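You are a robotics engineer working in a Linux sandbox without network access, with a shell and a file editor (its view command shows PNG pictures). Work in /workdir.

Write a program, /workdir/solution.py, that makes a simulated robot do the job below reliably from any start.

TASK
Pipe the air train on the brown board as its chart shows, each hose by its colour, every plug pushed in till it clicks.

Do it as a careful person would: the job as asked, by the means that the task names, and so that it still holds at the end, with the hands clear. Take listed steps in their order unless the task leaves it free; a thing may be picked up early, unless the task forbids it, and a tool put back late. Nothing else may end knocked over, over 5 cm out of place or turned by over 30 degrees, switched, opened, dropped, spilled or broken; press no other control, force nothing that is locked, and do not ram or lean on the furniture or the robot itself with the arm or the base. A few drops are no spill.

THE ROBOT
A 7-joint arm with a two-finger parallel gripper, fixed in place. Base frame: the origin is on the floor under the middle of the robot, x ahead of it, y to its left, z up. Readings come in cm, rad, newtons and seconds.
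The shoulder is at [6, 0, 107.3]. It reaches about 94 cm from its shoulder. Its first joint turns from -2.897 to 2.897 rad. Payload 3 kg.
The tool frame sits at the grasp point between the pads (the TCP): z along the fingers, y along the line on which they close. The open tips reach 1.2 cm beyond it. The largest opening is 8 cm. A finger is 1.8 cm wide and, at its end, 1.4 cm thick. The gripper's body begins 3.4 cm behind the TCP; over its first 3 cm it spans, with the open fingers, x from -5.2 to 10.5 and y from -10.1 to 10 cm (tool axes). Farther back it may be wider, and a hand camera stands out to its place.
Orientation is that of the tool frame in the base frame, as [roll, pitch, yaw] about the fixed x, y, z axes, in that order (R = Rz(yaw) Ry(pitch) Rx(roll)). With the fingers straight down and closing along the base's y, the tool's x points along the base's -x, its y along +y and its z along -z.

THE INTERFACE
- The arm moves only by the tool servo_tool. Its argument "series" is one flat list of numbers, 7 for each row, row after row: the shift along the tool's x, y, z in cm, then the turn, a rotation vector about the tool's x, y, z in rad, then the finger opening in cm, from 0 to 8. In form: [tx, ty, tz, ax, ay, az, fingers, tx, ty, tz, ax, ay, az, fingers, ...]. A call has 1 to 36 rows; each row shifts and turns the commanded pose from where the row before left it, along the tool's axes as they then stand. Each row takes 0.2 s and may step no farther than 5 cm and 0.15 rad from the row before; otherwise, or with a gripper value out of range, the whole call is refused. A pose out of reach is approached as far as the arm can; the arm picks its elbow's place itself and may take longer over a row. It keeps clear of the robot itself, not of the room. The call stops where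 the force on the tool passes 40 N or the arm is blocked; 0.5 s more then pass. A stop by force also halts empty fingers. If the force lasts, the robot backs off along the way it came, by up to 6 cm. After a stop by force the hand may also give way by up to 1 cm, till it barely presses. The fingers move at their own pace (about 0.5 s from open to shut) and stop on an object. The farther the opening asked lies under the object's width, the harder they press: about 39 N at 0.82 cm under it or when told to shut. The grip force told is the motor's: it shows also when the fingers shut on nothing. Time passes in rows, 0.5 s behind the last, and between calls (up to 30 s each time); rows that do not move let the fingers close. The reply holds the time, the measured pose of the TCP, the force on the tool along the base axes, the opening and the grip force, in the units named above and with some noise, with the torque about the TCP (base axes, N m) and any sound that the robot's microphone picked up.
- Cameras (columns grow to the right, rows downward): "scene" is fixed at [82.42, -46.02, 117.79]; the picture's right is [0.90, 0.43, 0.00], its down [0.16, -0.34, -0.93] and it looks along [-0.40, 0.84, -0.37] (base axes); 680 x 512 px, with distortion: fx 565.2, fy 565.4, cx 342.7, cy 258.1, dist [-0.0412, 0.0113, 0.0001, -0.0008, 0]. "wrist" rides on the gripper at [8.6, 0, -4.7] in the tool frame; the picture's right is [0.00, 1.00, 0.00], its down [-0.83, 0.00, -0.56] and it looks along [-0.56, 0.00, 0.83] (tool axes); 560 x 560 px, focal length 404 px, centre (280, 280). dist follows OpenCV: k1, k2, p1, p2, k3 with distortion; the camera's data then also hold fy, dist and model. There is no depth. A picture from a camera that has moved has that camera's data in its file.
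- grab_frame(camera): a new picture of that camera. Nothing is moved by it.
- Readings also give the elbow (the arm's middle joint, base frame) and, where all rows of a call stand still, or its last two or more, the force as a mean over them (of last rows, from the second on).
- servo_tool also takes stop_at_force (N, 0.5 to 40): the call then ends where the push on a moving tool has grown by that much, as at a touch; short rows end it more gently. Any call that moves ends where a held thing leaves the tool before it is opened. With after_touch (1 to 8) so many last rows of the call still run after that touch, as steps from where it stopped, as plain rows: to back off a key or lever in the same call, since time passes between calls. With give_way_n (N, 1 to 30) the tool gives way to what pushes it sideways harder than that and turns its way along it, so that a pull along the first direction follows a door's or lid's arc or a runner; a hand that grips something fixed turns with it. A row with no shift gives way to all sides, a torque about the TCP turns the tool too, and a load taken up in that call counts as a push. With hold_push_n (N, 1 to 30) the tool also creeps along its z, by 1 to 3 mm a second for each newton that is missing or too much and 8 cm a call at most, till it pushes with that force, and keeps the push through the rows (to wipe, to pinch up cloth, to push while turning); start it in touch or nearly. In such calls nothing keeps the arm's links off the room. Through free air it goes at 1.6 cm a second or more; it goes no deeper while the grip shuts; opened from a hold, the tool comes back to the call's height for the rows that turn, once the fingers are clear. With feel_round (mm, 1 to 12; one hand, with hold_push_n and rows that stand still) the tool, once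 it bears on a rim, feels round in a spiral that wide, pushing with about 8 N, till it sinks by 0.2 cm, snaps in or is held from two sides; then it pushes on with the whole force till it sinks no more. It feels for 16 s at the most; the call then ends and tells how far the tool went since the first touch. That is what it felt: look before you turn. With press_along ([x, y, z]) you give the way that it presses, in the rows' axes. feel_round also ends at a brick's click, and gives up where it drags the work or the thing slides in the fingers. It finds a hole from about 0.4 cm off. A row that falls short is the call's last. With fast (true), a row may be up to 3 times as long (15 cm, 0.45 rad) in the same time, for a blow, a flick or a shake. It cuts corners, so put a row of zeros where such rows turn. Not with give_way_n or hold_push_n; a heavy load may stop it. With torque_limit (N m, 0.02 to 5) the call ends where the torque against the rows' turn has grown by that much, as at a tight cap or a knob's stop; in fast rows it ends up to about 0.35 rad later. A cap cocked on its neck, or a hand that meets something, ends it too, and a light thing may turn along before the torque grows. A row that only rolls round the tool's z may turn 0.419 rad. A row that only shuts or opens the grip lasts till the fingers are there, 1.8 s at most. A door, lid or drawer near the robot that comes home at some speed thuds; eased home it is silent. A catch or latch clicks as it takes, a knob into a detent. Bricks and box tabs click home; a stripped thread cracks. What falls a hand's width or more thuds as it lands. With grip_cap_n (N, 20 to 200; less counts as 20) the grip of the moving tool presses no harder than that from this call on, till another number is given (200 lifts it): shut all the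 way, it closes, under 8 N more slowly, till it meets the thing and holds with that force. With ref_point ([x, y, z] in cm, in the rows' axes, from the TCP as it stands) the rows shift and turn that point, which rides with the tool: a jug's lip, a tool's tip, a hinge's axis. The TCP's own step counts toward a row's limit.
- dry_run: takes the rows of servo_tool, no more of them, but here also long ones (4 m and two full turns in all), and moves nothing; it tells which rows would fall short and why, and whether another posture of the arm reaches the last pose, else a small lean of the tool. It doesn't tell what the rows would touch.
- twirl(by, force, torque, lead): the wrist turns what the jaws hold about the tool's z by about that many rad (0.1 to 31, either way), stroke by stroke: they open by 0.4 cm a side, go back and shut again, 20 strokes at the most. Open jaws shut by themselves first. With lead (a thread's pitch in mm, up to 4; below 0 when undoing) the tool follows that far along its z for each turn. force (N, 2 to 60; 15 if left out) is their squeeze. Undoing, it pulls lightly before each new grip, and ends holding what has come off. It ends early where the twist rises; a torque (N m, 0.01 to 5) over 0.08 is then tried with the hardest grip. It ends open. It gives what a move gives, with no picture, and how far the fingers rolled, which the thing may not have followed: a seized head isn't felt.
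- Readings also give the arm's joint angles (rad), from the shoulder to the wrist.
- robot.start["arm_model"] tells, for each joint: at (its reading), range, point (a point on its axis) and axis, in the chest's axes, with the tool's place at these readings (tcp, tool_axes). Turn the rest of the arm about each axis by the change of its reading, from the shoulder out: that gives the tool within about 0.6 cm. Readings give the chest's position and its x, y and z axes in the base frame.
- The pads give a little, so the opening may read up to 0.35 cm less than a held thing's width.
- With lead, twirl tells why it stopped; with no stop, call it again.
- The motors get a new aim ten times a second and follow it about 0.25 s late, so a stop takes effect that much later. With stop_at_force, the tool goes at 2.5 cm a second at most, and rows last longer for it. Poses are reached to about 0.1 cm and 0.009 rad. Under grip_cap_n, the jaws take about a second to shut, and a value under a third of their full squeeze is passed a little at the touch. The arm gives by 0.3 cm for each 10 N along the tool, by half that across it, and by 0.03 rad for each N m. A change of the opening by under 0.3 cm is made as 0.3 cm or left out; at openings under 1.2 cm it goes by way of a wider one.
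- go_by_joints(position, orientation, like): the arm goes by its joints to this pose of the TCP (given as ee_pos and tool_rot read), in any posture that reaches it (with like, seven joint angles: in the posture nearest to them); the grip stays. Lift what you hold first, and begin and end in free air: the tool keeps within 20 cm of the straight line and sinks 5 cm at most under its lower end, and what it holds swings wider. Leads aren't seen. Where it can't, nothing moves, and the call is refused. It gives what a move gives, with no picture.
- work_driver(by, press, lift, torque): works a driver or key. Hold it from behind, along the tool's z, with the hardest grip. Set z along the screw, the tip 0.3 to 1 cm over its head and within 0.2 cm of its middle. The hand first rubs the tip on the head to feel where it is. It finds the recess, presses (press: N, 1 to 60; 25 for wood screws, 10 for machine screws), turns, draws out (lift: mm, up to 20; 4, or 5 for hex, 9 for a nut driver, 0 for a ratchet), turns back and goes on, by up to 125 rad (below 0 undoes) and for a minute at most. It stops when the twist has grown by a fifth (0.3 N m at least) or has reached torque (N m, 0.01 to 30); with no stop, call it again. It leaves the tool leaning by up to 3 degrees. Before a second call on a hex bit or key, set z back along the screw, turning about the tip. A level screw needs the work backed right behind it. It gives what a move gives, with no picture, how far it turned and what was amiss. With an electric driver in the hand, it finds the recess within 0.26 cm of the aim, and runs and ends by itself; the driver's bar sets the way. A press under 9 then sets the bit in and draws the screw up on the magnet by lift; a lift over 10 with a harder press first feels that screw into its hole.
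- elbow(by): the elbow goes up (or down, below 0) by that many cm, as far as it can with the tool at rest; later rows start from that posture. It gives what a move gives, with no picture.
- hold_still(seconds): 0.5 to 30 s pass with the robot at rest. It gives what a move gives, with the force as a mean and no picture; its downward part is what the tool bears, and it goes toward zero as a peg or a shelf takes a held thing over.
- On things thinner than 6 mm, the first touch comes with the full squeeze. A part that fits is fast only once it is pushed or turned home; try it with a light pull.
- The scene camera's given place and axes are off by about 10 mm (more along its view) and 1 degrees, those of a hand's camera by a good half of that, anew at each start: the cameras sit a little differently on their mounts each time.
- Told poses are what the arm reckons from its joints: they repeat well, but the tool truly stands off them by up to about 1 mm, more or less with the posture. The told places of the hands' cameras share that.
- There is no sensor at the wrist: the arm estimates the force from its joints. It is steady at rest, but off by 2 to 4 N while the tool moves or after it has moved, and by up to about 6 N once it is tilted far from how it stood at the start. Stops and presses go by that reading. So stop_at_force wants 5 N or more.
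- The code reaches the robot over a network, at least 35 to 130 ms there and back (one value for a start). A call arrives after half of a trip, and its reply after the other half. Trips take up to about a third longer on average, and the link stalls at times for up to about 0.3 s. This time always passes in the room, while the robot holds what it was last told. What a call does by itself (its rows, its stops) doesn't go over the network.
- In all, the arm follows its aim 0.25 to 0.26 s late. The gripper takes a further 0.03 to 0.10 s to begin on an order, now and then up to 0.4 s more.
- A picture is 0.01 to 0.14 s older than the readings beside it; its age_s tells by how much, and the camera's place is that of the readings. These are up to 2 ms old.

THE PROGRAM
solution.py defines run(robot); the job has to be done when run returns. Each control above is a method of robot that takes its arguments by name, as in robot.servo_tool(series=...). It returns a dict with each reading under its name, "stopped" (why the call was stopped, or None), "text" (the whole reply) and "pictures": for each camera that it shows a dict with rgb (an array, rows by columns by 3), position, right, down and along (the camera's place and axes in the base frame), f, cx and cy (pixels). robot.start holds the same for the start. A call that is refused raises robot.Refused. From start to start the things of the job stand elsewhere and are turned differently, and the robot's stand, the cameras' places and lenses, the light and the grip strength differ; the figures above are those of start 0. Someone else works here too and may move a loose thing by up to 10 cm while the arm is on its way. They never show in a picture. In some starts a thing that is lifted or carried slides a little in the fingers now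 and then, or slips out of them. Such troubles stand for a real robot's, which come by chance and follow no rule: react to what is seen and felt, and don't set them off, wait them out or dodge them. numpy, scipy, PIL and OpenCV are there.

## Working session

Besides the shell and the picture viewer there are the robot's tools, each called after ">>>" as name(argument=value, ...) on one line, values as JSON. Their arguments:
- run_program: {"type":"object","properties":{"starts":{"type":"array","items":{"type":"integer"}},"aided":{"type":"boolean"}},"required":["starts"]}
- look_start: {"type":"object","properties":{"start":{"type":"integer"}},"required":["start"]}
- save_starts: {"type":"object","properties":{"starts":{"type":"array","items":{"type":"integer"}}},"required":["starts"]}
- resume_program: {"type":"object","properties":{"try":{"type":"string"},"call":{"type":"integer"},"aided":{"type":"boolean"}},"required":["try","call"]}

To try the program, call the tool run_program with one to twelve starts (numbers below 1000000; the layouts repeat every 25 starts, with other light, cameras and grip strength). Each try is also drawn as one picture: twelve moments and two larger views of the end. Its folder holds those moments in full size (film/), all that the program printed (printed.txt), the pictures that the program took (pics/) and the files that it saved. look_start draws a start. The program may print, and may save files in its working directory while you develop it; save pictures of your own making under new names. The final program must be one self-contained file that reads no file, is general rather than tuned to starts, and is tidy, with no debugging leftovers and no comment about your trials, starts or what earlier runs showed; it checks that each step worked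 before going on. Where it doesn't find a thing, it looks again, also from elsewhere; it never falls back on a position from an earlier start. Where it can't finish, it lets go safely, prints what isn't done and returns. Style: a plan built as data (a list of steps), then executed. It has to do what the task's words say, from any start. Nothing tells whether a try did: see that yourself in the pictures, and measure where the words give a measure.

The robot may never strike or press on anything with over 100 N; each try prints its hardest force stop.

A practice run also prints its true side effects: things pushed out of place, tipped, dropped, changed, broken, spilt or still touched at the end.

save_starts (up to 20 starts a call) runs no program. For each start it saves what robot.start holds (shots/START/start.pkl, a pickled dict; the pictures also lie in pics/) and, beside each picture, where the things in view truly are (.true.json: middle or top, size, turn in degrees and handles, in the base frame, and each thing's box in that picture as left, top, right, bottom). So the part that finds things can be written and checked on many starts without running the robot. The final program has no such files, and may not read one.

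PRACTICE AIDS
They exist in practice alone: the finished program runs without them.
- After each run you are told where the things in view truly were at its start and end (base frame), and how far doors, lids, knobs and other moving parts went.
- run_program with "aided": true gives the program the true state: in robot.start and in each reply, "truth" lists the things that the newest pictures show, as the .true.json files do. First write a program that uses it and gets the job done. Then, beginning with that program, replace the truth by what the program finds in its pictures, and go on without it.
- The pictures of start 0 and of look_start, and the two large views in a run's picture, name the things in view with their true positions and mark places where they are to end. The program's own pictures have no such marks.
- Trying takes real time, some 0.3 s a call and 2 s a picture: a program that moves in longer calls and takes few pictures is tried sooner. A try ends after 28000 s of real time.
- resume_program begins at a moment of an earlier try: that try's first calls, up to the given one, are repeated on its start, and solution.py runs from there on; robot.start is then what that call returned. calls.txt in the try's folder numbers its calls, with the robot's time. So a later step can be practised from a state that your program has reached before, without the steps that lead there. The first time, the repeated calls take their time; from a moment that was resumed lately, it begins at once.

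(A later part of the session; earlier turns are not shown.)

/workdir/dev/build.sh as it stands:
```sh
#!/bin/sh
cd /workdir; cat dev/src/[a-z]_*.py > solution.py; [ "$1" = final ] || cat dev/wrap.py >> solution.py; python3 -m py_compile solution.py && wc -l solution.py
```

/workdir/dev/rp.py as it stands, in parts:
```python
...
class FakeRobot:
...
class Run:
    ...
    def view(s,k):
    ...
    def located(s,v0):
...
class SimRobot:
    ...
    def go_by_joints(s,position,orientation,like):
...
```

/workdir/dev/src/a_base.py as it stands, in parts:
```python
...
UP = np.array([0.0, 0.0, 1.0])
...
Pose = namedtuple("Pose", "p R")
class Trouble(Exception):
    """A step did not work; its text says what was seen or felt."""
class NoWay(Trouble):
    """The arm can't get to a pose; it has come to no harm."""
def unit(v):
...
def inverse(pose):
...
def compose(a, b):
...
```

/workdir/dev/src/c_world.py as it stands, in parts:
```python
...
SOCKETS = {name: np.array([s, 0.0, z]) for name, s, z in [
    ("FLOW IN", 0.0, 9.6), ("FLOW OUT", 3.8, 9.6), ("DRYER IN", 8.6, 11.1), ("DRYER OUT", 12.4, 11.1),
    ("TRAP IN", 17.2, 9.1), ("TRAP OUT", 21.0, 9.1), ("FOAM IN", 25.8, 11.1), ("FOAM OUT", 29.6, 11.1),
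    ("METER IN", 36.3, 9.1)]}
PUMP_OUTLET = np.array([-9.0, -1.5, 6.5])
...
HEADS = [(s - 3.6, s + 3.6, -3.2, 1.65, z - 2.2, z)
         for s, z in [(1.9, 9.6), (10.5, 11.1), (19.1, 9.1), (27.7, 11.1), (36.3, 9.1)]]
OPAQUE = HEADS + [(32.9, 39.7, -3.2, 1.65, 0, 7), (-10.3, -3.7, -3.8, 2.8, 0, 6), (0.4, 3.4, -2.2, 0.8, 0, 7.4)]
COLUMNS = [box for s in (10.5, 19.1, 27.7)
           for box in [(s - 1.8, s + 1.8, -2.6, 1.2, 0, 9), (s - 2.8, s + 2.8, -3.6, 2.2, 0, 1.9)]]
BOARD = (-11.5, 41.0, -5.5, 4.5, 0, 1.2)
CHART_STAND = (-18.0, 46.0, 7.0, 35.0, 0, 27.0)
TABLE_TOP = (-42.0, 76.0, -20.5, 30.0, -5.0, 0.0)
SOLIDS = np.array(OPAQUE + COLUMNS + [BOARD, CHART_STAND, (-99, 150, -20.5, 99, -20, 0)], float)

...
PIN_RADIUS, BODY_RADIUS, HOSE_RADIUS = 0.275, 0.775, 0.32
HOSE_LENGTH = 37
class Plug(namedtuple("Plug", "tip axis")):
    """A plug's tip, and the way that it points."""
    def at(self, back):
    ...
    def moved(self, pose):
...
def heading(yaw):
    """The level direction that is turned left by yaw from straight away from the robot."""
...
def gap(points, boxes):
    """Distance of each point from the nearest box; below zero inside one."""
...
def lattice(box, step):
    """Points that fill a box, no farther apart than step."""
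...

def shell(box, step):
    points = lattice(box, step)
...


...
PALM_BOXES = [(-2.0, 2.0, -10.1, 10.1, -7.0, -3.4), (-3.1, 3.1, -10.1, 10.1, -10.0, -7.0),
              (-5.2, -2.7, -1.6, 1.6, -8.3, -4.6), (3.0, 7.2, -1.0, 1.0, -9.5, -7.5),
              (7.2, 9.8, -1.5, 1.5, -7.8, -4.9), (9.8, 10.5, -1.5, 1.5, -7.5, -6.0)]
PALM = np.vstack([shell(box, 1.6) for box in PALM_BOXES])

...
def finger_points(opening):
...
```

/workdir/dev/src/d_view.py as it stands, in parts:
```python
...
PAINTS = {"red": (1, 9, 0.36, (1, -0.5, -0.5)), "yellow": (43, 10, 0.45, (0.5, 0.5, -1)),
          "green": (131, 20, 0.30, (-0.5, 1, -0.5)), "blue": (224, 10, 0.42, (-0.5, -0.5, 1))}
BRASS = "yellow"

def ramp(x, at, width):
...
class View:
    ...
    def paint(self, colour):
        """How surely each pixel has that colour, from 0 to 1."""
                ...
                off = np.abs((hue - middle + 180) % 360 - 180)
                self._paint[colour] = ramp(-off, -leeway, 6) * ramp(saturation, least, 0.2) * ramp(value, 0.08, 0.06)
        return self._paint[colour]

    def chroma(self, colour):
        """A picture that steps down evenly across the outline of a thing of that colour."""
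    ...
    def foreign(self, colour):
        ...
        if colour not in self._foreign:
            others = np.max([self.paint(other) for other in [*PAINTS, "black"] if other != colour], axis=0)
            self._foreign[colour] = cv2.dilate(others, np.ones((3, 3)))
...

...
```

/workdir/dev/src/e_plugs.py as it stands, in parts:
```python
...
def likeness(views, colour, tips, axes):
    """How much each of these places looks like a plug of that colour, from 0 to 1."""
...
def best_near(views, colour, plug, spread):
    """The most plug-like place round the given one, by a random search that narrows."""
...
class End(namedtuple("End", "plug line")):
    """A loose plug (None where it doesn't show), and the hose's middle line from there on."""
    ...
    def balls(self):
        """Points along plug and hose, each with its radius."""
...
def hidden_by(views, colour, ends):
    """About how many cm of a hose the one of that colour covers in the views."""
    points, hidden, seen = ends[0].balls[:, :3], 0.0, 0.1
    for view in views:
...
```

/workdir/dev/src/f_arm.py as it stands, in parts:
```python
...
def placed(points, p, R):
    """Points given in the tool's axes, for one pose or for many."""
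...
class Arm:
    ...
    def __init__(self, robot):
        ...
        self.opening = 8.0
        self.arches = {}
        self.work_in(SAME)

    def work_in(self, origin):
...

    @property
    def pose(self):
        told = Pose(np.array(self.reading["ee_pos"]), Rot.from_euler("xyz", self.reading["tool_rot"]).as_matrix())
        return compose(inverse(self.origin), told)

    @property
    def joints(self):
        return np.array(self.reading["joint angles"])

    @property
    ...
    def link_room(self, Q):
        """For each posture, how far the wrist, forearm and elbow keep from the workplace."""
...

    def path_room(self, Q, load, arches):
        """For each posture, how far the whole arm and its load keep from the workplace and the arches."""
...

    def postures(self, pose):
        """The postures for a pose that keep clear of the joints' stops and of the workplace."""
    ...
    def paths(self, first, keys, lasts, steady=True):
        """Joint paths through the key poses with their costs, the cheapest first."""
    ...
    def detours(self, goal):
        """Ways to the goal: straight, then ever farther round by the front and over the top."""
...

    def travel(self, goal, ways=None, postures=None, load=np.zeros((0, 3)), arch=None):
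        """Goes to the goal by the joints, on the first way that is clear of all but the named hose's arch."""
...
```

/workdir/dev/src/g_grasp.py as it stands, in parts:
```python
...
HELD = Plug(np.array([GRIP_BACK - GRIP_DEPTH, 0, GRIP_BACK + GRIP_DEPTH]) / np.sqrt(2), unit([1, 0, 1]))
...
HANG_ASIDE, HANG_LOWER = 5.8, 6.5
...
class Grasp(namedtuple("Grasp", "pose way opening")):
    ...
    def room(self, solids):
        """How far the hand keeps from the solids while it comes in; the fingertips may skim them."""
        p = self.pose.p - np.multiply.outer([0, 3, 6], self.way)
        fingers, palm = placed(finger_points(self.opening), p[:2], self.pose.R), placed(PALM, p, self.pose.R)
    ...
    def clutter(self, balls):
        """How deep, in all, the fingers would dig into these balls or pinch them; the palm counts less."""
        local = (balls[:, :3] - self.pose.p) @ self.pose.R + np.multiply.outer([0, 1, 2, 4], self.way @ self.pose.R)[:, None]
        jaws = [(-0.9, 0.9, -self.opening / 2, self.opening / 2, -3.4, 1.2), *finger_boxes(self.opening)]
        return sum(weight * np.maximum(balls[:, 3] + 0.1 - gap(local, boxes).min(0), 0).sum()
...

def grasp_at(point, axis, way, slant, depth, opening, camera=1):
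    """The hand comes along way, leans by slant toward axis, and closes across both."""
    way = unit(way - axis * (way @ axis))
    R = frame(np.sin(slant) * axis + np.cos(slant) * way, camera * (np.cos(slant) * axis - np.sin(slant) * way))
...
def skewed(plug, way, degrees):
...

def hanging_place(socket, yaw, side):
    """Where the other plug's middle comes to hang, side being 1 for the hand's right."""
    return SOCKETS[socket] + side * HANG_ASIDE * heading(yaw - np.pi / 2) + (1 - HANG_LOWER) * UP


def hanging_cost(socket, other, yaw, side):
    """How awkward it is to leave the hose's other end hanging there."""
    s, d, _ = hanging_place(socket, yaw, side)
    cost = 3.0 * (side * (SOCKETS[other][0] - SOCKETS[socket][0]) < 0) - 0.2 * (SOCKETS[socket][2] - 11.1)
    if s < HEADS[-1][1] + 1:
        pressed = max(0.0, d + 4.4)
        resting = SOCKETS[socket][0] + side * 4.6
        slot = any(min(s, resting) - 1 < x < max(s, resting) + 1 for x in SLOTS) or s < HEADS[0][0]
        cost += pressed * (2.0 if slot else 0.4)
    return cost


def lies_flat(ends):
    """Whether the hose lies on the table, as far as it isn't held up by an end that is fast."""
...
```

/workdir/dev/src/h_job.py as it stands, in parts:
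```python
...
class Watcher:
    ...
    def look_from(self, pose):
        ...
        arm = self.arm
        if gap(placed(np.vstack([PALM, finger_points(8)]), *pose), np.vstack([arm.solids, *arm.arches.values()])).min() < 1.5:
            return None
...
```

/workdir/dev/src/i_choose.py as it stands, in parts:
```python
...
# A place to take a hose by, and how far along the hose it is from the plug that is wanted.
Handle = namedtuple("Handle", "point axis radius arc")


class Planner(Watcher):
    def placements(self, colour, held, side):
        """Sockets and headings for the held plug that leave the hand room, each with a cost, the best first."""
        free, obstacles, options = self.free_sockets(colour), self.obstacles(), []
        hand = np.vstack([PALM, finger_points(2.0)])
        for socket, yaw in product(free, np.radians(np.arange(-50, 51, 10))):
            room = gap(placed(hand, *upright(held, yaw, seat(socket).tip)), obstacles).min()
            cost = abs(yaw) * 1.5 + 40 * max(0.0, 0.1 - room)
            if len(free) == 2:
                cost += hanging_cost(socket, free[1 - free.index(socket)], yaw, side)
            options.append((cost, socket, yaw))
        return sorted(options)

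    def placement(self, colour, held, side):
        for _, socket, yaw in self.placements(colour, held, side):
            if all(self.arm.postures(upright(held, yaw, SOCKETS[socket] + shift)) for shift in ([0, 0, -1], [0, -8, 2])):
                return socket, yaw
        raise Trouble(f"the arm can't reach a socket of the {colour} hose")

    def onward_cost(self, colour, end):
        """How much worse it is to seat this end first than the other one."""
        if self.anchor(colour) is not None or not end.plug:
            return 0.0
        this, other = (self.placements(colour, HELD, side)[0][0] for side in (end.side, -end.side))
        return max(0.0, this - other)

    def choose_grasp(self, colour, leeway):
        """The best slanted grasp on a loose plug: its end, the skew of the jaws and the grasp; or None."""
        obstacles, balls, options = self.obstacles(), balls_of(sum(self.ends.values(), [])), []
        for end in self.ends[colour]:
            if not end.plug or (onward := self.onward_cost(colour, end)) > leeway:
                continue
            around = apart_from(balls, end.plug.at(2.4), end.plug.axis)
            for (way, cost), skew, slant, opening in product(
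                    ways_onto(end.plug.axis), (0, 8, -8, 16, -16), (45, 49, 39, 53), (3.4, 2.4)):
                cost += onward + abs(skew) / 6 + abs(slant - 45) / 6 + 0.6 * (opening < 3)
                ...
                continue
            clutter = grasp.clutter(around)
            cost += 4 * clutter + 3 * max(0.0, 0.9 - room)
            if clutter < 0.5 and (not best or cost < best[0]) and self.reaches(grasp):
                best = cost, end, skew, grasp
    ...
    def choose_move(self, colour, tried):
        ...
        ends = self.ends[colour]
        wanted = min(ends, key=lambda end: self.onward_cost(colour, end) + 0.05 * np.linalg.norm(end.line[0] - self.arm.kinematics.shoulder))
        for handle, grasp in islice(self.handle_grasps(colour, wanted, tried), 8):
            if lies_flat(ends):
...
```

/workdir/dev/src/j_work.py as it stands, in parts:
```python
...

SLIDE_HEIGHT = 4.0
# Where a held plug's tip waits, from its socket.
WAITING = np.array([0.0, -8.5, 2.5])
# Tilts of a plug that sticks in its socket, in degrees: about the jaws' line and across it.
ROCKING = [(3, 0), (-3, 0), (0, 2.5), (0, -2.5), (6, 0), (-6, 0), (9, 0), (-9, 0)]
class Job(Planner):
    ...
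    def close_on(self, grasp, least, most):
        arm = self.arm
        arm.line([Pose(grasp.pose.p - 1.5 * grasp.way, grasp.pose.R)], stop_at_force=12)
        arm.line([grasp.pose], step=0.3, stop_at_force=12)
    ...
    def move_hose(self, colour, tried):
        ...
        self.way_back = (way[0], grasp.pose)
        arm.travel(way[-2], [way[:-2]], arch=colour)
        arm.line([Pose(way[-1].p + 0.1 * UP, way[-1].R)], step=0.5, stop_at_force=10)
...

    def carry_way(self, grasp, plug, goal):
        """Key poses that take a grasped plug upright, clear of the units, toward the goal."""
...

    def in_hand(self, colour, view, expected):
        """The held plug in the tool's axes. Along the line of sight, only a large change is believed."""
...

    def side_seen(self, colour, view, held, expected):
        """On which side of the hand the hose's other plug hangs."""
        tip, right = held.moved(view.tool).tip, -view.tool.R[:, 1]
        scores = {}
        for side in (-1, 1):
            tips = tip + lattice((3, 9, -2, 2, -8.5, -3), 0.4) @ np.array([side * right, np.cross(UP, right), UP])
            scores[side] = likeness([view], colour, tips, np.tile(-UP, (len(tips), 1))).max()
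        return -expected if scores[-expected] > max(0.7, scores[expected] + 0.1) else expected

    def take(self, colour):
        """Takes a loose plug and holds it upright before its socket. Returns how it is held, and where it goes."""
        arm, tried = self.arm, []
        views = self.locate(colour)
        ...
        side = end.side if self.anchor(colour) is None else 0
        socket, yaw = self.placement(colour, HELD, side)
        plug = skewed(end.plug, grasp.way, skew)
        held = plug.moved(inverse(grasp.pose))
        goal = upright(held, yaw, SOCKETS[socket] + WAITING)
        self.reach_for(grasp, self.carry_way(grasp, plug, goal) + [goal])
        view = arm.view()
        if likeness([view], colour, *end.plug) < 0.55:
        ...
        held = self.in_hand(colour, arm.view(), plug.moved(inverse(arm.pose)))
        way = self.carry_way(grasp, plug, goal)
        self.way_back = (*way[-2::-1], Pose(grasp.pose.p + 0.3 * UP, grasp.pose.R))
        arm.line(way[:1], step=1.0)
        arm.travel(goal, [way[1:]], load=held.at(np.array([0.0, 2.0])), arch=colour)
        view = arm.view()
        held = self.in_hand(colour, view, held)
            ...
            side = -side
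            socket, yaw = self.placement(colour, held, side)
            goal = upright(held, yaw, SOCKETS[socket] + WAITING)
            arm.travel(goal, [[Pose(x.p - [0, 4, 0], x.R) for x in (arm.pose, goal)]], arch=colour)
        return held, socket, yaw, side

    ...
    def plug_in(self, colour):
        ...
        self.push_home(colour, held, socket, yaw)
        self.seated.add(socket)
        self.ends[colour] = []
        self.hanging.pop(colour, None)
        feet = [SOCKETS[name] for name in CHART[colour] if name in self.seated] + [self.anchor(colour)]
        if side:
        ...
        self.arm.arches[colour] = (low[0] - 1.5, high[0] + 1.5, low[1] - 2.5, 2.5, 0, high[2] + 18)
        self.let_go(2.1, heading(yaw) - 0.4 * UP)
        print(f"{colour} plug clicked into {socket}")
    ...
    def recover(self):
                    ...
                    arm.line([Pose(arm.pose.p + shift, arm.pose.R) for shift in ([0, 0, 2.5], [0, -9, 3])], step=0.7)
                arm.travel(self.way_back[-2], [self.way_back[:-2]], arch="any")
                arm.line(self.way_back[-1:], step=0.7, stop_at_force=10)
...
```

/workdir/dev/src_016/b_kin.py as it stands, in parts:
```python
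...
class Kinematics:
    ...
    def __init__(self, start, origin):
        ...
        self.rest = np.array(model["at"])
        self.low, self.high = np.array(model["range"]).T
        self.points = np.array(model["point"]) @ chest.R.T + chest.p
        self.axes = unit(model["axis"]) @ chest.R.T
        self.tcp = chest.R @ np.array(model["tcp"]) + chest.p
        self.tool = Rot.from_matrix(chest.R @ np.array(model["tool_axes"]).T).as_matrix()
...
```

View /workdir/tmp/m.png

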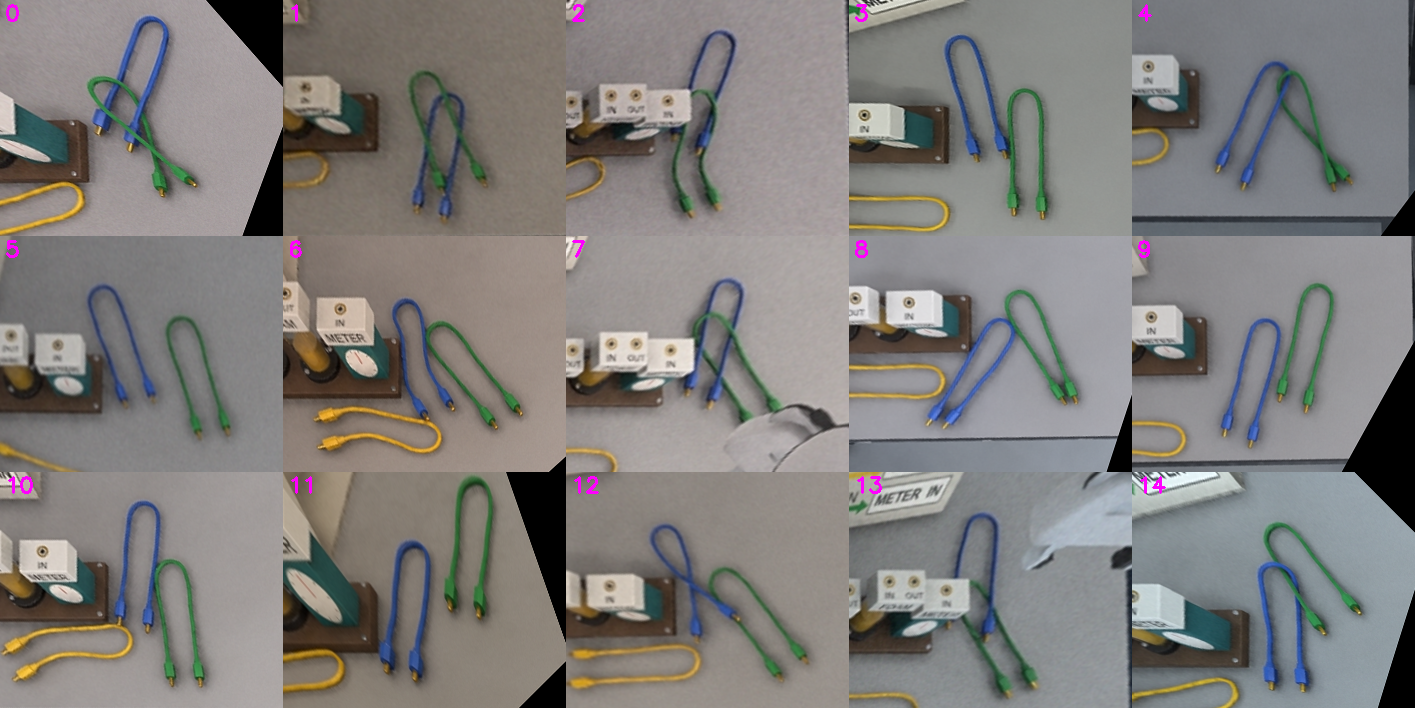

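```bash
cd /workdir && cp -r dev/src dev/src_018 && python3 - <<'E'
import re
def sub(f,a,b,n=1):
    p='dev/src/'+f+'.py'; s=open(p).read(); assert s.count(a)>=1,(f,a); open(p,'w').write(s.replace(a,b) if n==0 else s.replace(a,b,n))
# kinematics: keep the elbow from the mast
sub('b_kin','''        self.low, self.high = np.array(model["range"]).T
''','''        self.low, self.high = np.array(model["range"]).T
        # Farther than this, the elbow would come to the mast at the stand's rear left corner.
        self.high[0], self.low[1] = 2.45, -0.75
''')
sub('c_world','''SOLIDS = np.array(OPAQUE + COLUMNS + [BOARD, CHART_STAND, (-99, 150, -20.5, 99, -20, 0)], float)''',
'''WALL = (-99.0, -44.0, -150.0, 99.0, -74.0, 150.0)
SOLIDS = np.array(OPAQUE + COLUMNS + [BOARD, CHART_STAND, WALL, (-99, 150, -20.5, 99, -20, 0)], float)''')
sub('c_world','''PALM = np.vstack(''','''WRIST_BOX = (-5.0, 5.0, -5.0, 5.0, -25.0, -10.0)
PALM = np.vstack(''')
sub('c_world','''def shell(box, step):''','''def arch(a, b):
    """Points along a hose that stands on two upright plugs."""
    rise, t = (HOSE_LENGTH - 0.6 * np.linalg.norm(b - a)) / 1.55 * UP, np.linspace(0, 1, 30)[:, None]
    return (1 - t) ** 3 * a + 3 * t * (1 - t) * ((1 - t) * a + t * b + rise) + t ** 3 * b


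def shell(box, step):''')
# brass
sub('d_view','''"green": (131, 20, 0.30, (-0.5, 1, -0.5)), "blue": (224, 10, 0.42, (-0.5, -0.5, 1))}
BRASS = "yellow"''','''"green": (131, 20, 0.30, (-0.5, 1, -0.5)), "blue": (224, 10, 0.42, (-0.5, -0.5, 1)),
          "brass": (33, 9, 0.75, (0.5, 0.5, -1))}''')
sub('d_view','''ramp(saturation, least, 0.2) * ramp(value, 0.08, 0.06)
''','''ramp(saturation, least, 0.2) * ramp(value, 0.08, 0.06)
            if colour == "brass":
                self._paint[colour] = np.maximum(self._paint[colour], self.paint("yellow"))
''')
sub('d_view','''for other in [*PAINTS, "black"] if other != colour]''','''for other in [*PAINTS, "black"] if other not in (colour, "brass")]''')
sub('e_plugs','BRASS','"brass"',0)
sub('e_plugs','points, hidden, seen = ends[0].balls[:, :3], 0.0, 0.1','points, hidden, seen = ends[0].line, 0.0, 0.1')
# arm
p='dev/src/f_arm.py'; s=open(p).read()
a=s.index("    def path_room("); b=s.index("    def postures(")
s=s[:a]+'''    def arch_boxes(self, but=None):
        """Boxes round the hoses that stand up from the board."""
        return [np.c_[np.r_[line.min(0)[:2] - 1.5, 0], line.max(0) + 1.5].ravel()
                for colour, line in self.arches.items() if colour != but]

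    def path_room(self, Q, load, boxes):
        """For each posture, how far the whole arm and its load keep from the workplace and these boxes."""
        p, R, _, _ = self.kinematics.forward(Q)
        hand = placed(np.vstack([PALM[::3], finger_points(self.width)[::3], shell(WRIST_BOX, 6.0), *load]), p, R)
        return np.minimum(gap(hand, np.vstack([self.solids, *boxes])).min(1), self.link_room(Q))

'''+s[b:]
a=s.index("    def travel(")
s=s[:a]+'''    def travel(self, goal, ways=None, postures=None, load=(), hose=None):
        """Goes to the goal by the joints, on the first way that is clear of all but the hose that it holds.

        A held hose is kept steady if it can be. Where no way is clear, the hand may brush the standing hoses.
        """
        lasts = (postures or self.postures(goal))[:6]
        for boxes, steady, way in product([self.arch_boxes(hose), []] if hose else [self.arch_boxes()],
                                          [True, False] if hose else [False], ways or self.detours(goal)):
            for Q, cost in self.paths(self.joints, [self.pose, *way, goal], lasts, steady):
                Q = np.vstack([self.joints, Q])
                if cost > 400 or any(np.abs(Q[1:] - q).max(1).min() < 0.3 for q in self.refused):
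                    continue
                room = self.path_room(Q, load, boxes)
                along = np.r_[0, np.cumsum(np.linalg.norm(np.diff(self.kinematics.forward(Q)[0], axis=0), axis=1))]
                needed = np.minimum(room[0] + 0.1 * along, room[-1] + 0.1 * (along[-1] - along)) - 0.3
                if (room >= np.minimum(needed, 1.2)).all():
                    if not self._follow(Q, goal, np.clip(room - 0.8, 0.4, 2.0 if hose else 4.0)):
                        self.travel(goal, None, postures, load, hose)
                    return
        raise NoWay("the arm finds no clear way to its next pose")

    def _follow(self, Q, goal, leeway):
        """Runs a joint path in a few straight pieces that stray no more than leeway; false if one was refused."""
        p, R, _, _ = self.kinematics.forward(Q)
        corners = np.array([[0, -10, -4], [0, 10, -4], [10, 0, -5], [0, 0, 2.0]])
        planned, i = placed(corners, p, R), 0
        while i < len(Q) - 1:
            j = i + 1
            while j + 1 < len(Q) and np.abs(Q[j + 1] - Q[i]).max() < 1.5:
                straight = placed(corners, *self.kinematics.forward(np.linspace(Q[i], Q[j + 1], j + 2 - i))[:2])
                if (np.linalg.norm(straight - planned[i:j + 2], axis=2).max(1) > leeway[i:j + 2]).any():
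                    break
                j += 1
            pose = compose(self.origin, goal if j == len(Q) - 1 else Pose(p[j], R[j]))
            try:
                self.reading = self.robot.go_by_joints(
                    position=pose.p.tolist(), orientation=Rot.from_matrix(pose.R).as_euler("xyz").tolist(),
                    like=Q[j].tolist())
            except self.robot.Refused:
                self.refused.append(Q[j])
                return False
            if self.reading["stopped"]:
                raise Trouble(f"a move ended early ({self.reading['stopped']})")
            i = j
        return True
'''
s=s.replace("        self.arches = {}\n","        self.arches, self.refused = {}, []\n")
open(p,'w').write(s)
sub('h_job','*arm.arches.values()','*arm.arch_boxes()')
# grasps
sub('g_grasp','''    @property
    def before(self):
        return Pose(self.pose.p - 6 * self.way, self.pose.R)
''','''    @property
    def approach(self):
        """From the side, the hand comes in on a slight downward slope."""
        return unit(self.way + 0.6 * self.pose.R[:, 2] * (self.way[2] > -0.5))

    @property
    def before(self):
        return Pose(self.pose.p - 6 * self.approach, self.pose.R)
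''')
sub('g_grasp','np.multiply.outer([0, 3, 6], self.way)','np.multiply.outer([0, 3, 6], self.approach)')
sub('g_grasp','''        local = (balls[:, :3] - self.pose.p) @ self.pose.R + np.multiply.outer([0, 1, 2, 4], self.way @ self.pose.R)[:, None]
''','''        local = (balls[:, :3] - self.pose.p + np.multiply.outer([0, 1, 2, 4], self.approach)[:, None]) @ self.pose.R
''')
sub('g_grasp','''

def grasp_at(''','''
    def pushes(self, line):
        """How far the gripper's body would push the hose aside before the fingers shut."""
        return max(0.0, HOSE_RADIUS - gap((line - self.pose.p) @ self.pose.R, PALM_BOXES).min())


def grasp_at(''')
p='dev/src/g_grasp.py'; s=open(p).read()
a=s.index("def hanging_place("); b=s.index("def lies_flat(")
s=s[:a]+'''def hanging_place(socket, yaw, side):
    """Where the other plug's middle comes to hang, side being 1 for the hand's right."""
    return SOCKETS[socket] + side * HANG_ASIDE * heading(0.85 * yaw - np.pi / 2) + (1 - HANG_LOWER) * UP


def hanging_cost(socket, other, yaw, side):
    """How awkward it is to leave the hose's other end hanging there: best free and high before the units."""
    s, d, z = hanging_place(socket, yaw, side)
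    cost = 0.4 * max(0.0, (SOCKETS[socket][0] - s) * np.sign(SOCKETS[other][0] - SOCKETS[socket][0])) + 0.8 * (5.6 - z)
    if s < HEADS[-1][1] + 1:
        resting = SOCKETS[socket][0] + side * 4.6 * np.cos(0.85 * yaw)
        slot = any(min(s, resting) - 1 < x < max(s, resting) + 1 for x in SLOTS) or s < HEADS[0][0]
        cost += max(0.0, d + 5.0) * (2.5 if slot else 1.2)
    return cost


'''+s[b:]
open(p,'w').write(s)
p='dev/src/i_choose.py'; s=open(p).read()
a=s.index("    def placements("); b=s.index("    def choose_grasp(")
s=s[:a]+'''    def placements(self, colour, held, side):
        """Sockets and headings for the held plug that leave the hand room, each with a cost, the best first."""
        free, obstacles, options = self.free_sockets(colour), self.obstacles(), []
        hand = np.vstack([PALM, finger_points(2.0)])
        hoses = np.vstack([PUMP_OUTLET + [[-1, 0, 3], [-3, 0, 4]], *(line for other, line in self.arm.arches.items() if other != colour)])
        for socket, yaw in product(free, np.radians(np.arange(-80, 81, 10))):
            pose = upright(held, yaw, seat(socket).tip)
            brushed = gap((hoses - pose.p) @ pose.R, [*PALM_BOXES, WRIST_BOX]) < HOSE_RADIUS
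            cost = abs(yaw) + 0.06 * brushed.sum() + 40 * max(0.0, 0.25 - gap(placed(hand, *pose), obstacles).min())
            if len(free) == 2:
                cost += hanging_cost(socket, free[1 - free.index(socket)], yaw, side)
            options.append((cost, socket, yaw))
        return sorted(options)

    def placement(self, colour, held, side):
        """The best of them that the arm reaches with ease: its cost, socket and heading."""
        best = (99.0, None, 0.0)
        for cost, socket, yaw in self.placements(colour, held, side):
            if cost >= best[0]:
                break
            ease = min(max(map(self.arm.kinematics.margin, self.arm.postures(upright(held, yaw, tip))), default=-99)
                       for tip in (seat(socket).tip, SOCKETS[socket] + WAITING))
            best = min(best, (cost + 10 * max(0.0, 0.4 - ease), socket, yaw))
        return best

    def onward_costs(self, colour):
        """For each loose end, how much worse it is to seat it first than the other one."""
        if self.anchor(colour) is not None:
            return [0.0] * len(self.ends[colour])
        costs = {side: self.placement(colour, HELD, side)[0] for side in (-1, 1)}
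        return [costs[end.side] - min(costs.values()) if end.plug else 0.0 for end in self.ends[colour]]

'''+s[b:]
s=s.replace('''        for end in self.ends[colour]:
            if not end.plug or (onward := self.onward_cost(colour, end)) > leeway:
''','''        for end, onward in zip(self.ends[colour], self.onward_costs(colour)):
            if not end.plug or onward > leeway:
''')
s=s.replace("(45, 49, 39, 53)","(45, 49, 40, 54, 35)")
s=s.replace('''            clutter = grasp.clutter(around)
            cost += 4 * clutter + 3 * max(0.0, 0.9 - room)
            if clutter < 0.5 and (not best''','''            clutter, pushes = grasp.clutter(around), grasp.pushes(end.line[:12])
            cost += 4 * clutter + 6 * pushes + 3 * max(0.0, 0.9 - room)
            if clutter < 0.5 and pushes < 0.6 and (not best''')
s=s.replace('''        wanted = min(ends, key=lambda end: self.onward_cost(colour, end) + 0.05 * np.linalg.norm(end.line[0] - self.arm.kinematics.shoulder))
''','''        distances = np.linalg.norm([end.line[0] - self.arm.kinematics.shoulder for end in ends], axis=1)
        wanted = ends[np.argmin(self.onward_costs(colour) + 0.05 * distances)]
''')
s=s.replace('''Handle = namedtuple("Handle", "point axis radius arc")
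''','''Handle = namedtuple("Handle", "point axis radius arc")
SLIDE_HEIGHT = 4.0
# Where a held plug's tip waits, from its socket.
WAITING = np.array([0.0, -8.5, 2.5])
''')
open(p,'w').write(s)
sub('j_work','''SLIDE_HEIGHT = 4.0
# Where a held plug's tip waits, from its socket.
WAITING = np.array([0.0, -8.5, 2.5])
''','')
sub('j_work','grasp.pose.p - 1.5 * grasp.way','grasp.pose.p - 1.5 * grasp.approach')
sub('j_work','arm.travel(way[-2], [way[:-2]], arch=colour)','arm.travel(way[-2], [way[:-2]], hose=colour)')
p='dev/src/j_work.py'; s=open(p).read()
a=s.index("    def carry_way("); b=s.index("    def in_hand(")
s=s[:a]+'''    def carry_ways(self, grasp, plug, goal):
        """Lists of key poses that take a grasped plug upright and toward the goal, ever farther from the units."""
        hangs = plug.axis[2] < -0.7
        first = Pose(grasp.pose.p + (1.7 * UP if hangs else -4 * grasp.way), grasp.pose.R)
        facing = grasp.way if hangs else -plug.axis
        R = upright(plug.moved(inverse(grasp.pose)), np.arctan2(-facing[0], facing[1]), UP).R
        s, d, z = first.p
        before_board = np.clip(s, BOARD[0] - 12, BOARD[1] + 12)
        for front, higher in [(-8.5, 0), (-11.5, 0), (-14.5, 0), (-14.5, 6), (-18, 0), (-18, 10)][1 - hangs:]:
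            height = max(goal.p[2], z) + higher
            place = np.array([s, np.clip(d, min(front, -14.5), front) if s == before_board or d < front else d, height])
            yield [first, *[Pose(np.r_[place[:2], z], first.R)] * int(hangs), Pose(place, R),
                   *[Pose(np.array([before_board, front, height]), R)] * int(s != before_board),
                   Pose(np.array([goal.p[0], min(goal.p[1], front), height]), goal.R)]

'''+s[b:]
a=s.index("    def side_seen("); b=s.index("    def take(")
s=s[:a]+'''    def side_seen(self, colour, view, held, expected):
        """On which side of the hand the hose's other plug hangs."""
        tip, right = held.moved(view.tool).tip, -view.tool.R[:, 1]
        scores = {}
        for side in (-1, 1):
            tips = tip + lattice((1.5, 8, -4.5, 4.5, -8.5, 0), 0.45) @ np.array([side * right, np.cross(UP, right), UP])
            axes = unit((tip - tips) * [0.025, 0.025, 0] - UP)
            best = likeness([view], colour, tips, axes).argmax()
            scores[side] = likeness([view], colour, *best_near([view], colour, Plug(tips[best], axes[best]), 0.3))[0]
        return -expected if scores[-expected] > max(0.7, scores[expected] + 0.1) else expected

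'''+s[b:]
s=s.replace('''        socket, yaw = self.placement(colour, HELD, side)
        plug = skewed(end.plug, grasp.way, skew)
        held = plug.moved(inverse(grasp.pose))
        goal = upright(held, yaw, SOCKETS[socket] + WAITING)
        self.reach_for(grasp, self.carry_way(grasp, plug, goal) + [goal])
''','''        plug = skewed(end.plug, grasp.way, skew)
        held = plug.moved(inverse(grasp.pose))
        socket, yaw, goal = self.waiting_place(colour, held, side)
        self.reach_for(grasp, next(self.carry_ways(grasp, plug, goal)) + [goal])
''')
s=s.replace('''        way = self.carry_way(grasp, plug, goal)
        self.way_back = (*way[-2::-1], Pose(grasp.pose.p + 0.3 * UP, grasp.pose.R))
        arm.line(way[:1], step=1.0)
        arm.travel(goal, [way[1:]], load=held.at(np.array([0.0, 2.0])), arch=colour)
''','''        ways = list(self.carry_ways(grasp, plug, goal))
        self.way_back = (*ways[0][-2::-1], Pose(grasp.pose.p + 0.3 * UP, grasp.pose.R))
        arm.line(ways[0][:1], step=1.0)
        arm.travel(goal, [way[1:] for way in ways], load=[held.tip], hose=colour)
''')
s=s.replace('''            socket, yaw = self.placement(colour, held, side)
            goal = upright(held, yaw, SOCKETS[socket] + WAITING)
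            arm.travel(goal, [[Pose(x.p - [0, 4, 0], x.R) for x in (arm.pose, goal)]], arch=colour)
''','''            socket, yaw, goal = self.waiting_place(colour, held, side)
            arm.travel(goal, [[Pose(x.p - [0, out, 0], x.R) for x in (arm.pose, goal)] for out in (3, 7)], hose=colour)
''')
s=s.replace('''    def take(self''','''    def waiting_place(self, colour, held, side):
        """The socket for the held plug, the hand's heading there, and its pose before it."""
        _, socket, yaw = self.placement(colour, held, side)
        if not socket:
            raise Trouble(f"the arm can't reach a socket of the {colour} hose")
        return socket, yaw, upright(held, yaw, SOCKETS[socket] + WAITING)

    def take(self''')
a=s.index("        feet = [SOCKETS"); b=s.index("        self.let_go(2.1")
s=s[:a]+'''        other = self.anchor(colour) if side else feet
        if side:
            self.hanging[colour] = other = hanging_place(socket, yaw, side)
        self.arm.arches[colour] = arch(SOCKETS[socket] + 3.4 * UP, other + 3 * UP)
'''+s[b:]
s=s.replace('''        other = self.anchor(colour) if side else feet
''','').replace('''        self.seated.add(socket)
''','''        other = self.anchor(colour)
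        self.seated.add(socket)
''')
s=s.replace('''arm.travel(self.way_back[-2], [self.way_back[:-2]], arch="any")''','''arm.travel(self.way_back[-2], [self.way_back[:-2]], hose="any")''')
open(p,'w').write(s)
E
dev/build.sh; cat > tmp/t5.py <<'E'
exec(open('/workdir/dev/rp.py').read())
L=pickle.load(open('/workdir/tmp/layouts.pkl','rb'))
def G(r): return 'skew %d way %s slant %.0f open %.1f'%(r[1],r[2].way,np.degrees(np.arcsin(r[0].plug.axis @ r[2].pose.R[:, 2])),r[2].opening)
for k,(o,H) in L.items():
    j=Job(FakeRobot(pickle.load(open('/workdir/shots/%d/start.pkl'%k,'rb')))); j.arm.work_in(Pose(*o))
    j.ends={c:[End(p and Plug(*p),l) for p,l in es] if c!='black' else [] for c,es in H.items()}
    print('start',k,j.arm.kinematics.shoulder)
    for c in ['red','yellow','green','blue']:
        t=time.time(); r=j.choose_grasp(c,2.5); t1=time.time()-t
        P=' '.join('%+d:%.1f %s %.0f'%(s,x[0],x[1],np.degrees(x[2])) for s in (1,-1) for x in [j.placement(c,HELD,s)])
        if r: print('  ',c,P,'| grasp side',r[0].side,G(r),'%.1fs'%t1)
        else:
            try:
                t=time.time(); r=j.choose_move(c,[]); print('  ',c,P,'| MOVE arc', r[0].arc, r[0].point[:2], 'by', (r[2][-1].p - r[1].pose.p)[:2], 'turn %.0f' % np.degrees(Rot.from_matrix(r[2][-1].R @ r[1].pose.R.T).as_rotvec()[2]),'%.1f+%.1fs'%(t1,time.time()-t))
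            except Trouble as e: print('  ',c,P,e,time.time()-t)
        j.seated|=set(CHART[c]); j.ends[c]=[]; j.arm.arches[c]=arch(*[SOCKETS[x]+3.4*UP for x in CHART[c]])
E
python3 tmp/t5.py
```

```text
1668 solution.py
start 0 [ 15.03 -56.31  33.28]
   red +1:3.9 FOAM IN -50 -1:2.8 FOAM IN 40 | grasp side -1 skew 0 way [-0.02  0.1  -0.99] slant 45 open 3.4 0.2s
   yellow +1:8.3 FOAM OUT 0 -1:2.2 FOAM OUT 50 | grasp side -1 skew 0 way [-0.02  0.1  -0.99] slant 45 open 3.4 0.3s
   green +1:3.9 METER IN 0 -1:5.2 METER IN 50 | grasp side 1 skew 0 way [-0.13 -0.03 -0.99] slant 45 open 3.4 0.3s
   blue +1:6.7 DRYER OUT -40 -1:7.4 DRYER OUT 30 | MOVE arc 35 [50.65  5.62] by [  6.  -13.5] turn 12 0.5+4.1s
start 1 [ 15.12 -56.31  33.27]
   red +1:3.9 FOAM IN -50 -1:2.8 FOAM IN 40 | MOVE arc 17 [-18.7   -6.99] by [-12.   -1.5] turn 0 0.7+1.2s
   yellow +1:8.3 FOAM OUT 0 -1:2.2 FOAM OUT 50 | MOVE arc -2 [ 13.95 -13.97] by [-31.5   -1.49] turn -24 0.6+2.3s
   green +1:3.9 METER IN 0 -1:5.2 METER IN 50 | grasp side -1 skew 0 way [-0.06  0.12 -0.99] slant 45 open 3.4 0.4s
   blue +1:6.7 DRYER OUT -40 -1:7.4 DRYER OUT 30 | grasp side -1 skew 0 way [-0. -0. -1.] slant 45 open 3.4 0.4s
start 2 [  4.95 -56.43  33.22]
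   red +1:3.9 FOAM IN -50 -1:2.8 FOAM IN 40 | grasp side 1 skew 0 way [-0.05  0.   -1.  ] slant 45 open 3.4 0.2s
   yellow +1:8.3 FOAM OUT 0 -1:2.2 FOAM OUT 50 | grasp side -1 skew 0 way [ 0.03  0.01 -1.  ] slant 45 open 3.4 0.2s
   green +1:3.9 METER IN 0 -1:5.2 METER IN 50 | grasp side -1 skew 0 way [-0.    0.01 -1.  ] slant 45 open 3.4 0.5s
   blue +1:5.5 DRYER OUT -40 -1:7.4 DRYER OUT 30 | MOVE arc -2 [49.63 -3.09] by [  4.5 -10.5] turn 48 0.3+1.6s
start 3 [ 30.03 -61.3   33.33]
   red +1:6.7 FOAM IN -40 -1:2.8 FOAM IN 40 | MOVE arc 18 [-11.72 -15.98] by [ 9. -3.] turn 144 0.6+1.6s
   yellow +1:8.3 FOAM OUT 0 -1:2.2 FOAM OUT 50 | grasp side -1 skew 0 way [ 0.01 -0.   -1.  ] slant 45 open 3.4 0.2s
   green +1:3.9 METER IN 0 -1:5.2 METER IN 50 | grasp side 1 skew 0 way [ 0.   -0.01 -1.  ] slant 45 open 3.4 0.2s
   blue +1:7.9 DRYER OUT -10 -1:7.4 DRYER OUT 30 | MOVE arc -2 [50.19 -1.94] by [ 3. -6.] turn -12 1.3+1.0s
start 4 [ 15.03 -51.57  33.26]
   red +1:4.9 FOAM IN -40 -1:3.0 FOAM IN 40 | grasp side 1 skew -8 way [ 0.04  0.1  -0.99] slant 48 open 3.4 0.6s
   yellow +1:8.3 FOAM OUT 0 -1:2.2 FOAM OUT 50 | grasp side -1 skew 16 way [ 0.    0.11 -0.99] slant 43 open 3.4 0.4s
   green +1:3.9 METER IN 0 -1:5.2 METER IN 50 | MOVE arc 2 [61.99 -9.89] by [3. 0.] turn 0 1.2+0.9s
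   blue +1:6.9 DRYER OUT -40 -1:7.4 DRYER OUT 30 | grasp side -1 skew 0 way [ 0.01  0.03 -1.  ] slant 45 open 3.4 0.4s
start 6 [  5.03 -56.3   33.29]
   red +1:3.9 FOAM IN -50 -1:2.8 FOAM IN 40 | grasp side 1 skew 0 way [-0.01  0.   -1.  ] slant 45 open 3.4 0.2s
   yellow +1:8.3 FOAM OUT 0 -1:2.2 FOAM OUT 50 | grasp side -1 skew 16 way [-0.06  0.09 -0.99] slant 38 open 3.4 0.5s
   green +1:3.9 METER IN 0 -1:5.2 METER IN 50 | grasp side 1 skew 0 way [-0.  0. -1.] slant 45 open 3.4 0.2s
   blue +1:5.6 DRYER OUT -40 -1:7.4 DRYER OUT 30 | MOVE arc -2 [44.32 -7.55] by [ 9.  -4.5] turn 12 1.5+1.3s
start 10 [ 15.08 -51.43  33.31]
   red +1:4.9 FOAM IN -40 -1:3.0 FOAM IN 40 | grasp side 1 skew 0 way [-0.02 -0.   -1.  ] slant 45 open 3.4 0.4s
   yellow +1:8.3 FOAM OUT 0 -1:2.2 FOAM OUT 50 | MOVE arc -2 [ 27.38 -14.2 ] by [12.  -1.5] turn -24 0.6+1.4s
   green +1:3.9 METER IN 0 -1:5.2 METER IN 50 | grasp side 1 skew 0 way [ 0.   -0.03 -1.  ] slant 45 open 3.4 0.2s
   blue +1:6.9 DRYER OUT -40 -1:7.4 DRYER OUT 30 | MOVE arc 39 [48.   -4.88] by [10.5 -4.5] turn 12 1.4+3.4s
start 12 [  9.99 -66.3   33.15]
   red +1:3.9 FOAM IN -50 -1:2.8 FOAM IN 40 | grasp side 1 skew 0 way [-0.02  0.   -1.  ] slant 45 open 3.4 0.2s
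   yellow +1:8.3 FOAM OUT 0 -1:2.2 FOAM OUT 50 | grasp side -1 skew 8 way [-0.01  0.1  -0.99] slant 44 open 3.4 0.3s
   green +1:3.9 METER IN 0 -1:5.2 METER IN 50 | grasp side -1 skew 0 way [-0.01  0.02 -1.  ] slant 45 open 3.4 0.2s
   blue +1:4.9 FLOW IN -50 -1:7.4 DRYER OUT 30 | MOVE arc -2 [50.15 -1.84] by [10.5  -4.51] turn 36 0.8+0.9s
start 13 [ 15.69 -59.5   33.11]
   red +1:3.9 FOAM IN -50 -1:2.8 FOAM IN 40 | grasp side 1 skew 0 way [-0.08  0.1  -0.99] slant 45 open 3.4 0.3s
   yellow +1:8.3 FOAM OUT 0 -1:2.2 FOAM OUT 50 | grasp side -1 skew 0 way [ 0.01  0.   -1.  ] slant 45 open 3.4 0.2s
   green +1:3.9 METER IN 0 -1:5.2 METER IN 50 | grasp side 1 skew 0 way [-0.01  0.02 -1.  ] slant 45 open 3.4 0.2s
   blue +1:3.4 FLOW IN -50 -1:7.4 DRYER OUT 30 | MOVE arc 39 [50.99 -0.8 ] by [ 9.  -7.5] turn 36 0.2+1.4s
```

```bash
cd /workdir && cat > tmp/t8.py <<'E'
exec(open('/workdir/dev/rp.py').read())
def G(j,r): return 'skew %d way %s slant %.0f open %.1f room %.2f push %.2f'%(r[1],r[2].way,np.degrees(np.arcsin(r[0].plug.axis @ r[2].pose.R[:, 2])),r[2].opening,r[2].room(j.obstacles()),r[2].pushes(r[0].line[:12]))
for run,v0 in [('0',24),('0',63),('0',81),('2',24),('2',68),('2',88),('2',106),('2',141),('3',134),('3',138),('3',142),('3',157)]:
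    R=Run('018_start'+run); j,c,V=R.located(v0); j.arm.arches={}; e=j.ends[c][0]
    r=j.choose_grasp(c,2.5)
    print(run,v0,c,e.plug.at(2.4),e.plug.axis,'line-axis',((e.line[[3,6,9]]-e.plug.at(4.8+np.array([3,6,9.])))[:,:2]).round(1).tolist(),'\n        ',r and G(j,r))
E
python3 tmp/t8.py
```

```text
0 24 yellow [25.77 -4.47  6.23] [ 0.13  0.22 -0.97] line-axis [[-0.1, 0.2], [-0.4, 0.3], [-0.8, 0.2]] 
         skew 0 way [-0.23  0.95  0.19] slant 45 open 3.4 room 1.21 push 0.00
0 63 green [26.75 -3.71  3.51] [-0.26 -0.08 -0.96] line-axis [[0.0, -0.1], [0.1, -0.4], [0.5, -0.4]] 
         skew 0 way [ 0.08  0.99 -0.1 ] slant 40 open 3.4 room 0.89 push 0.00
0 81 blue [ 7.45 -3.55  5.36] [ 0.19  0.2  -0.96] line-axis [[-0.1, 0.2], [-0.4, 0.4], [-0.7, 0.1]] 
         skew 0 way [-0.04  0.98  0.2 ] slant 49 open 3.4 room 0.87 push 0.00
2 24 yellow [25.05 -3.65  5.71] [ 0.15  0.2  -0.97] line-axis [[-0.1, 0.2], [-0.5, 0.3], [-0.7, 0.1]] 
         skew 0 way [-0.03  0.98  0.2 ] slant 45 open 3.4 room 0.78 push 0.00
2 68 red [ 8.11 -3.3   3.54] [-0.14  0.18 -0.97] line-axis [[0.1, 0.2], [0.3, 0.3], [0.6, 0.2]] 
         skew 0 way [0.03 0.98 0.18] slant 54 open 3.4 room 0.38 push 0.30
2 88 green [35.18 -3.9  10.1 ] [-0.    0.04 -1.  ] line-axis [[0.1, 0.4], [0.9, 1.3], [2.4, 2.9]] 
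         skew 0 way [0.   1.   0.04] slant 45 open 3.4 room 1.19 push 0.00
2 106 blue [ 8.29 -4.12  5.52] [ 0.14  0.22 -0.97] line-axis [[-0.2, 0.1], [-0.5, 0.3], [-0.9, 0.0]] 
         skew 0 way [-0.37  0.92  0.16] slant 45 open 3.4 room 0.46 push 0.00
2 141 red [ 6.61 -4.54  8.26] [-0.19 -0.32 -0.93] line-axis [[0.1, 0.4], [0.2, 0.7], [0.5, 0.5]] 
         skew 0 way [-0.07  0.95 -0.32] slant 45 open 3.4 room 0.90 push 0.00
3 134 green [31.31 -3.31  4.83] [ 0.16  0.21 -0.97] line-axis [[-0.1, 0.2], [-0.4, 0.5], [-0.6, 0.3]] 
         skew 0 way [0.07 0.97 0.22] slant 54 open 3.4 room 0.29 push 0.22
3 138 green [32.06 -5.97  3.36] [ 0.17  0.1  -0.98] line-axis [[-0.1, 0.2], [-0.4, 0.3], [-0.7, 0.1]] 
         skew 0 way [-0.35  0.94  0.03] slant 49 open 3.4 room 0.93 push 0.00
3 142 green [31.44 -3.53  3.75] [ 0.16  0.21 -0.96] line-axis [[-0.1, 0.2], [-0.4, 0.4], [-0.8, 0.3]] 
         skew 0 way [-0.03  0.98  0.21] slant 54 open 3.4 room 0.27 push 0.27
3 157 green [31.9  -5.97  3.28] [ 0.18  0.09 -0.98] line-axis [[-0.2, 0.1], [-0.4, 0.3], [-0.8, 0.1]] 
         skew 0 way [-0.35  0.94  0.02] slant 49 open 3.4 room 0.97 push 0.00
```

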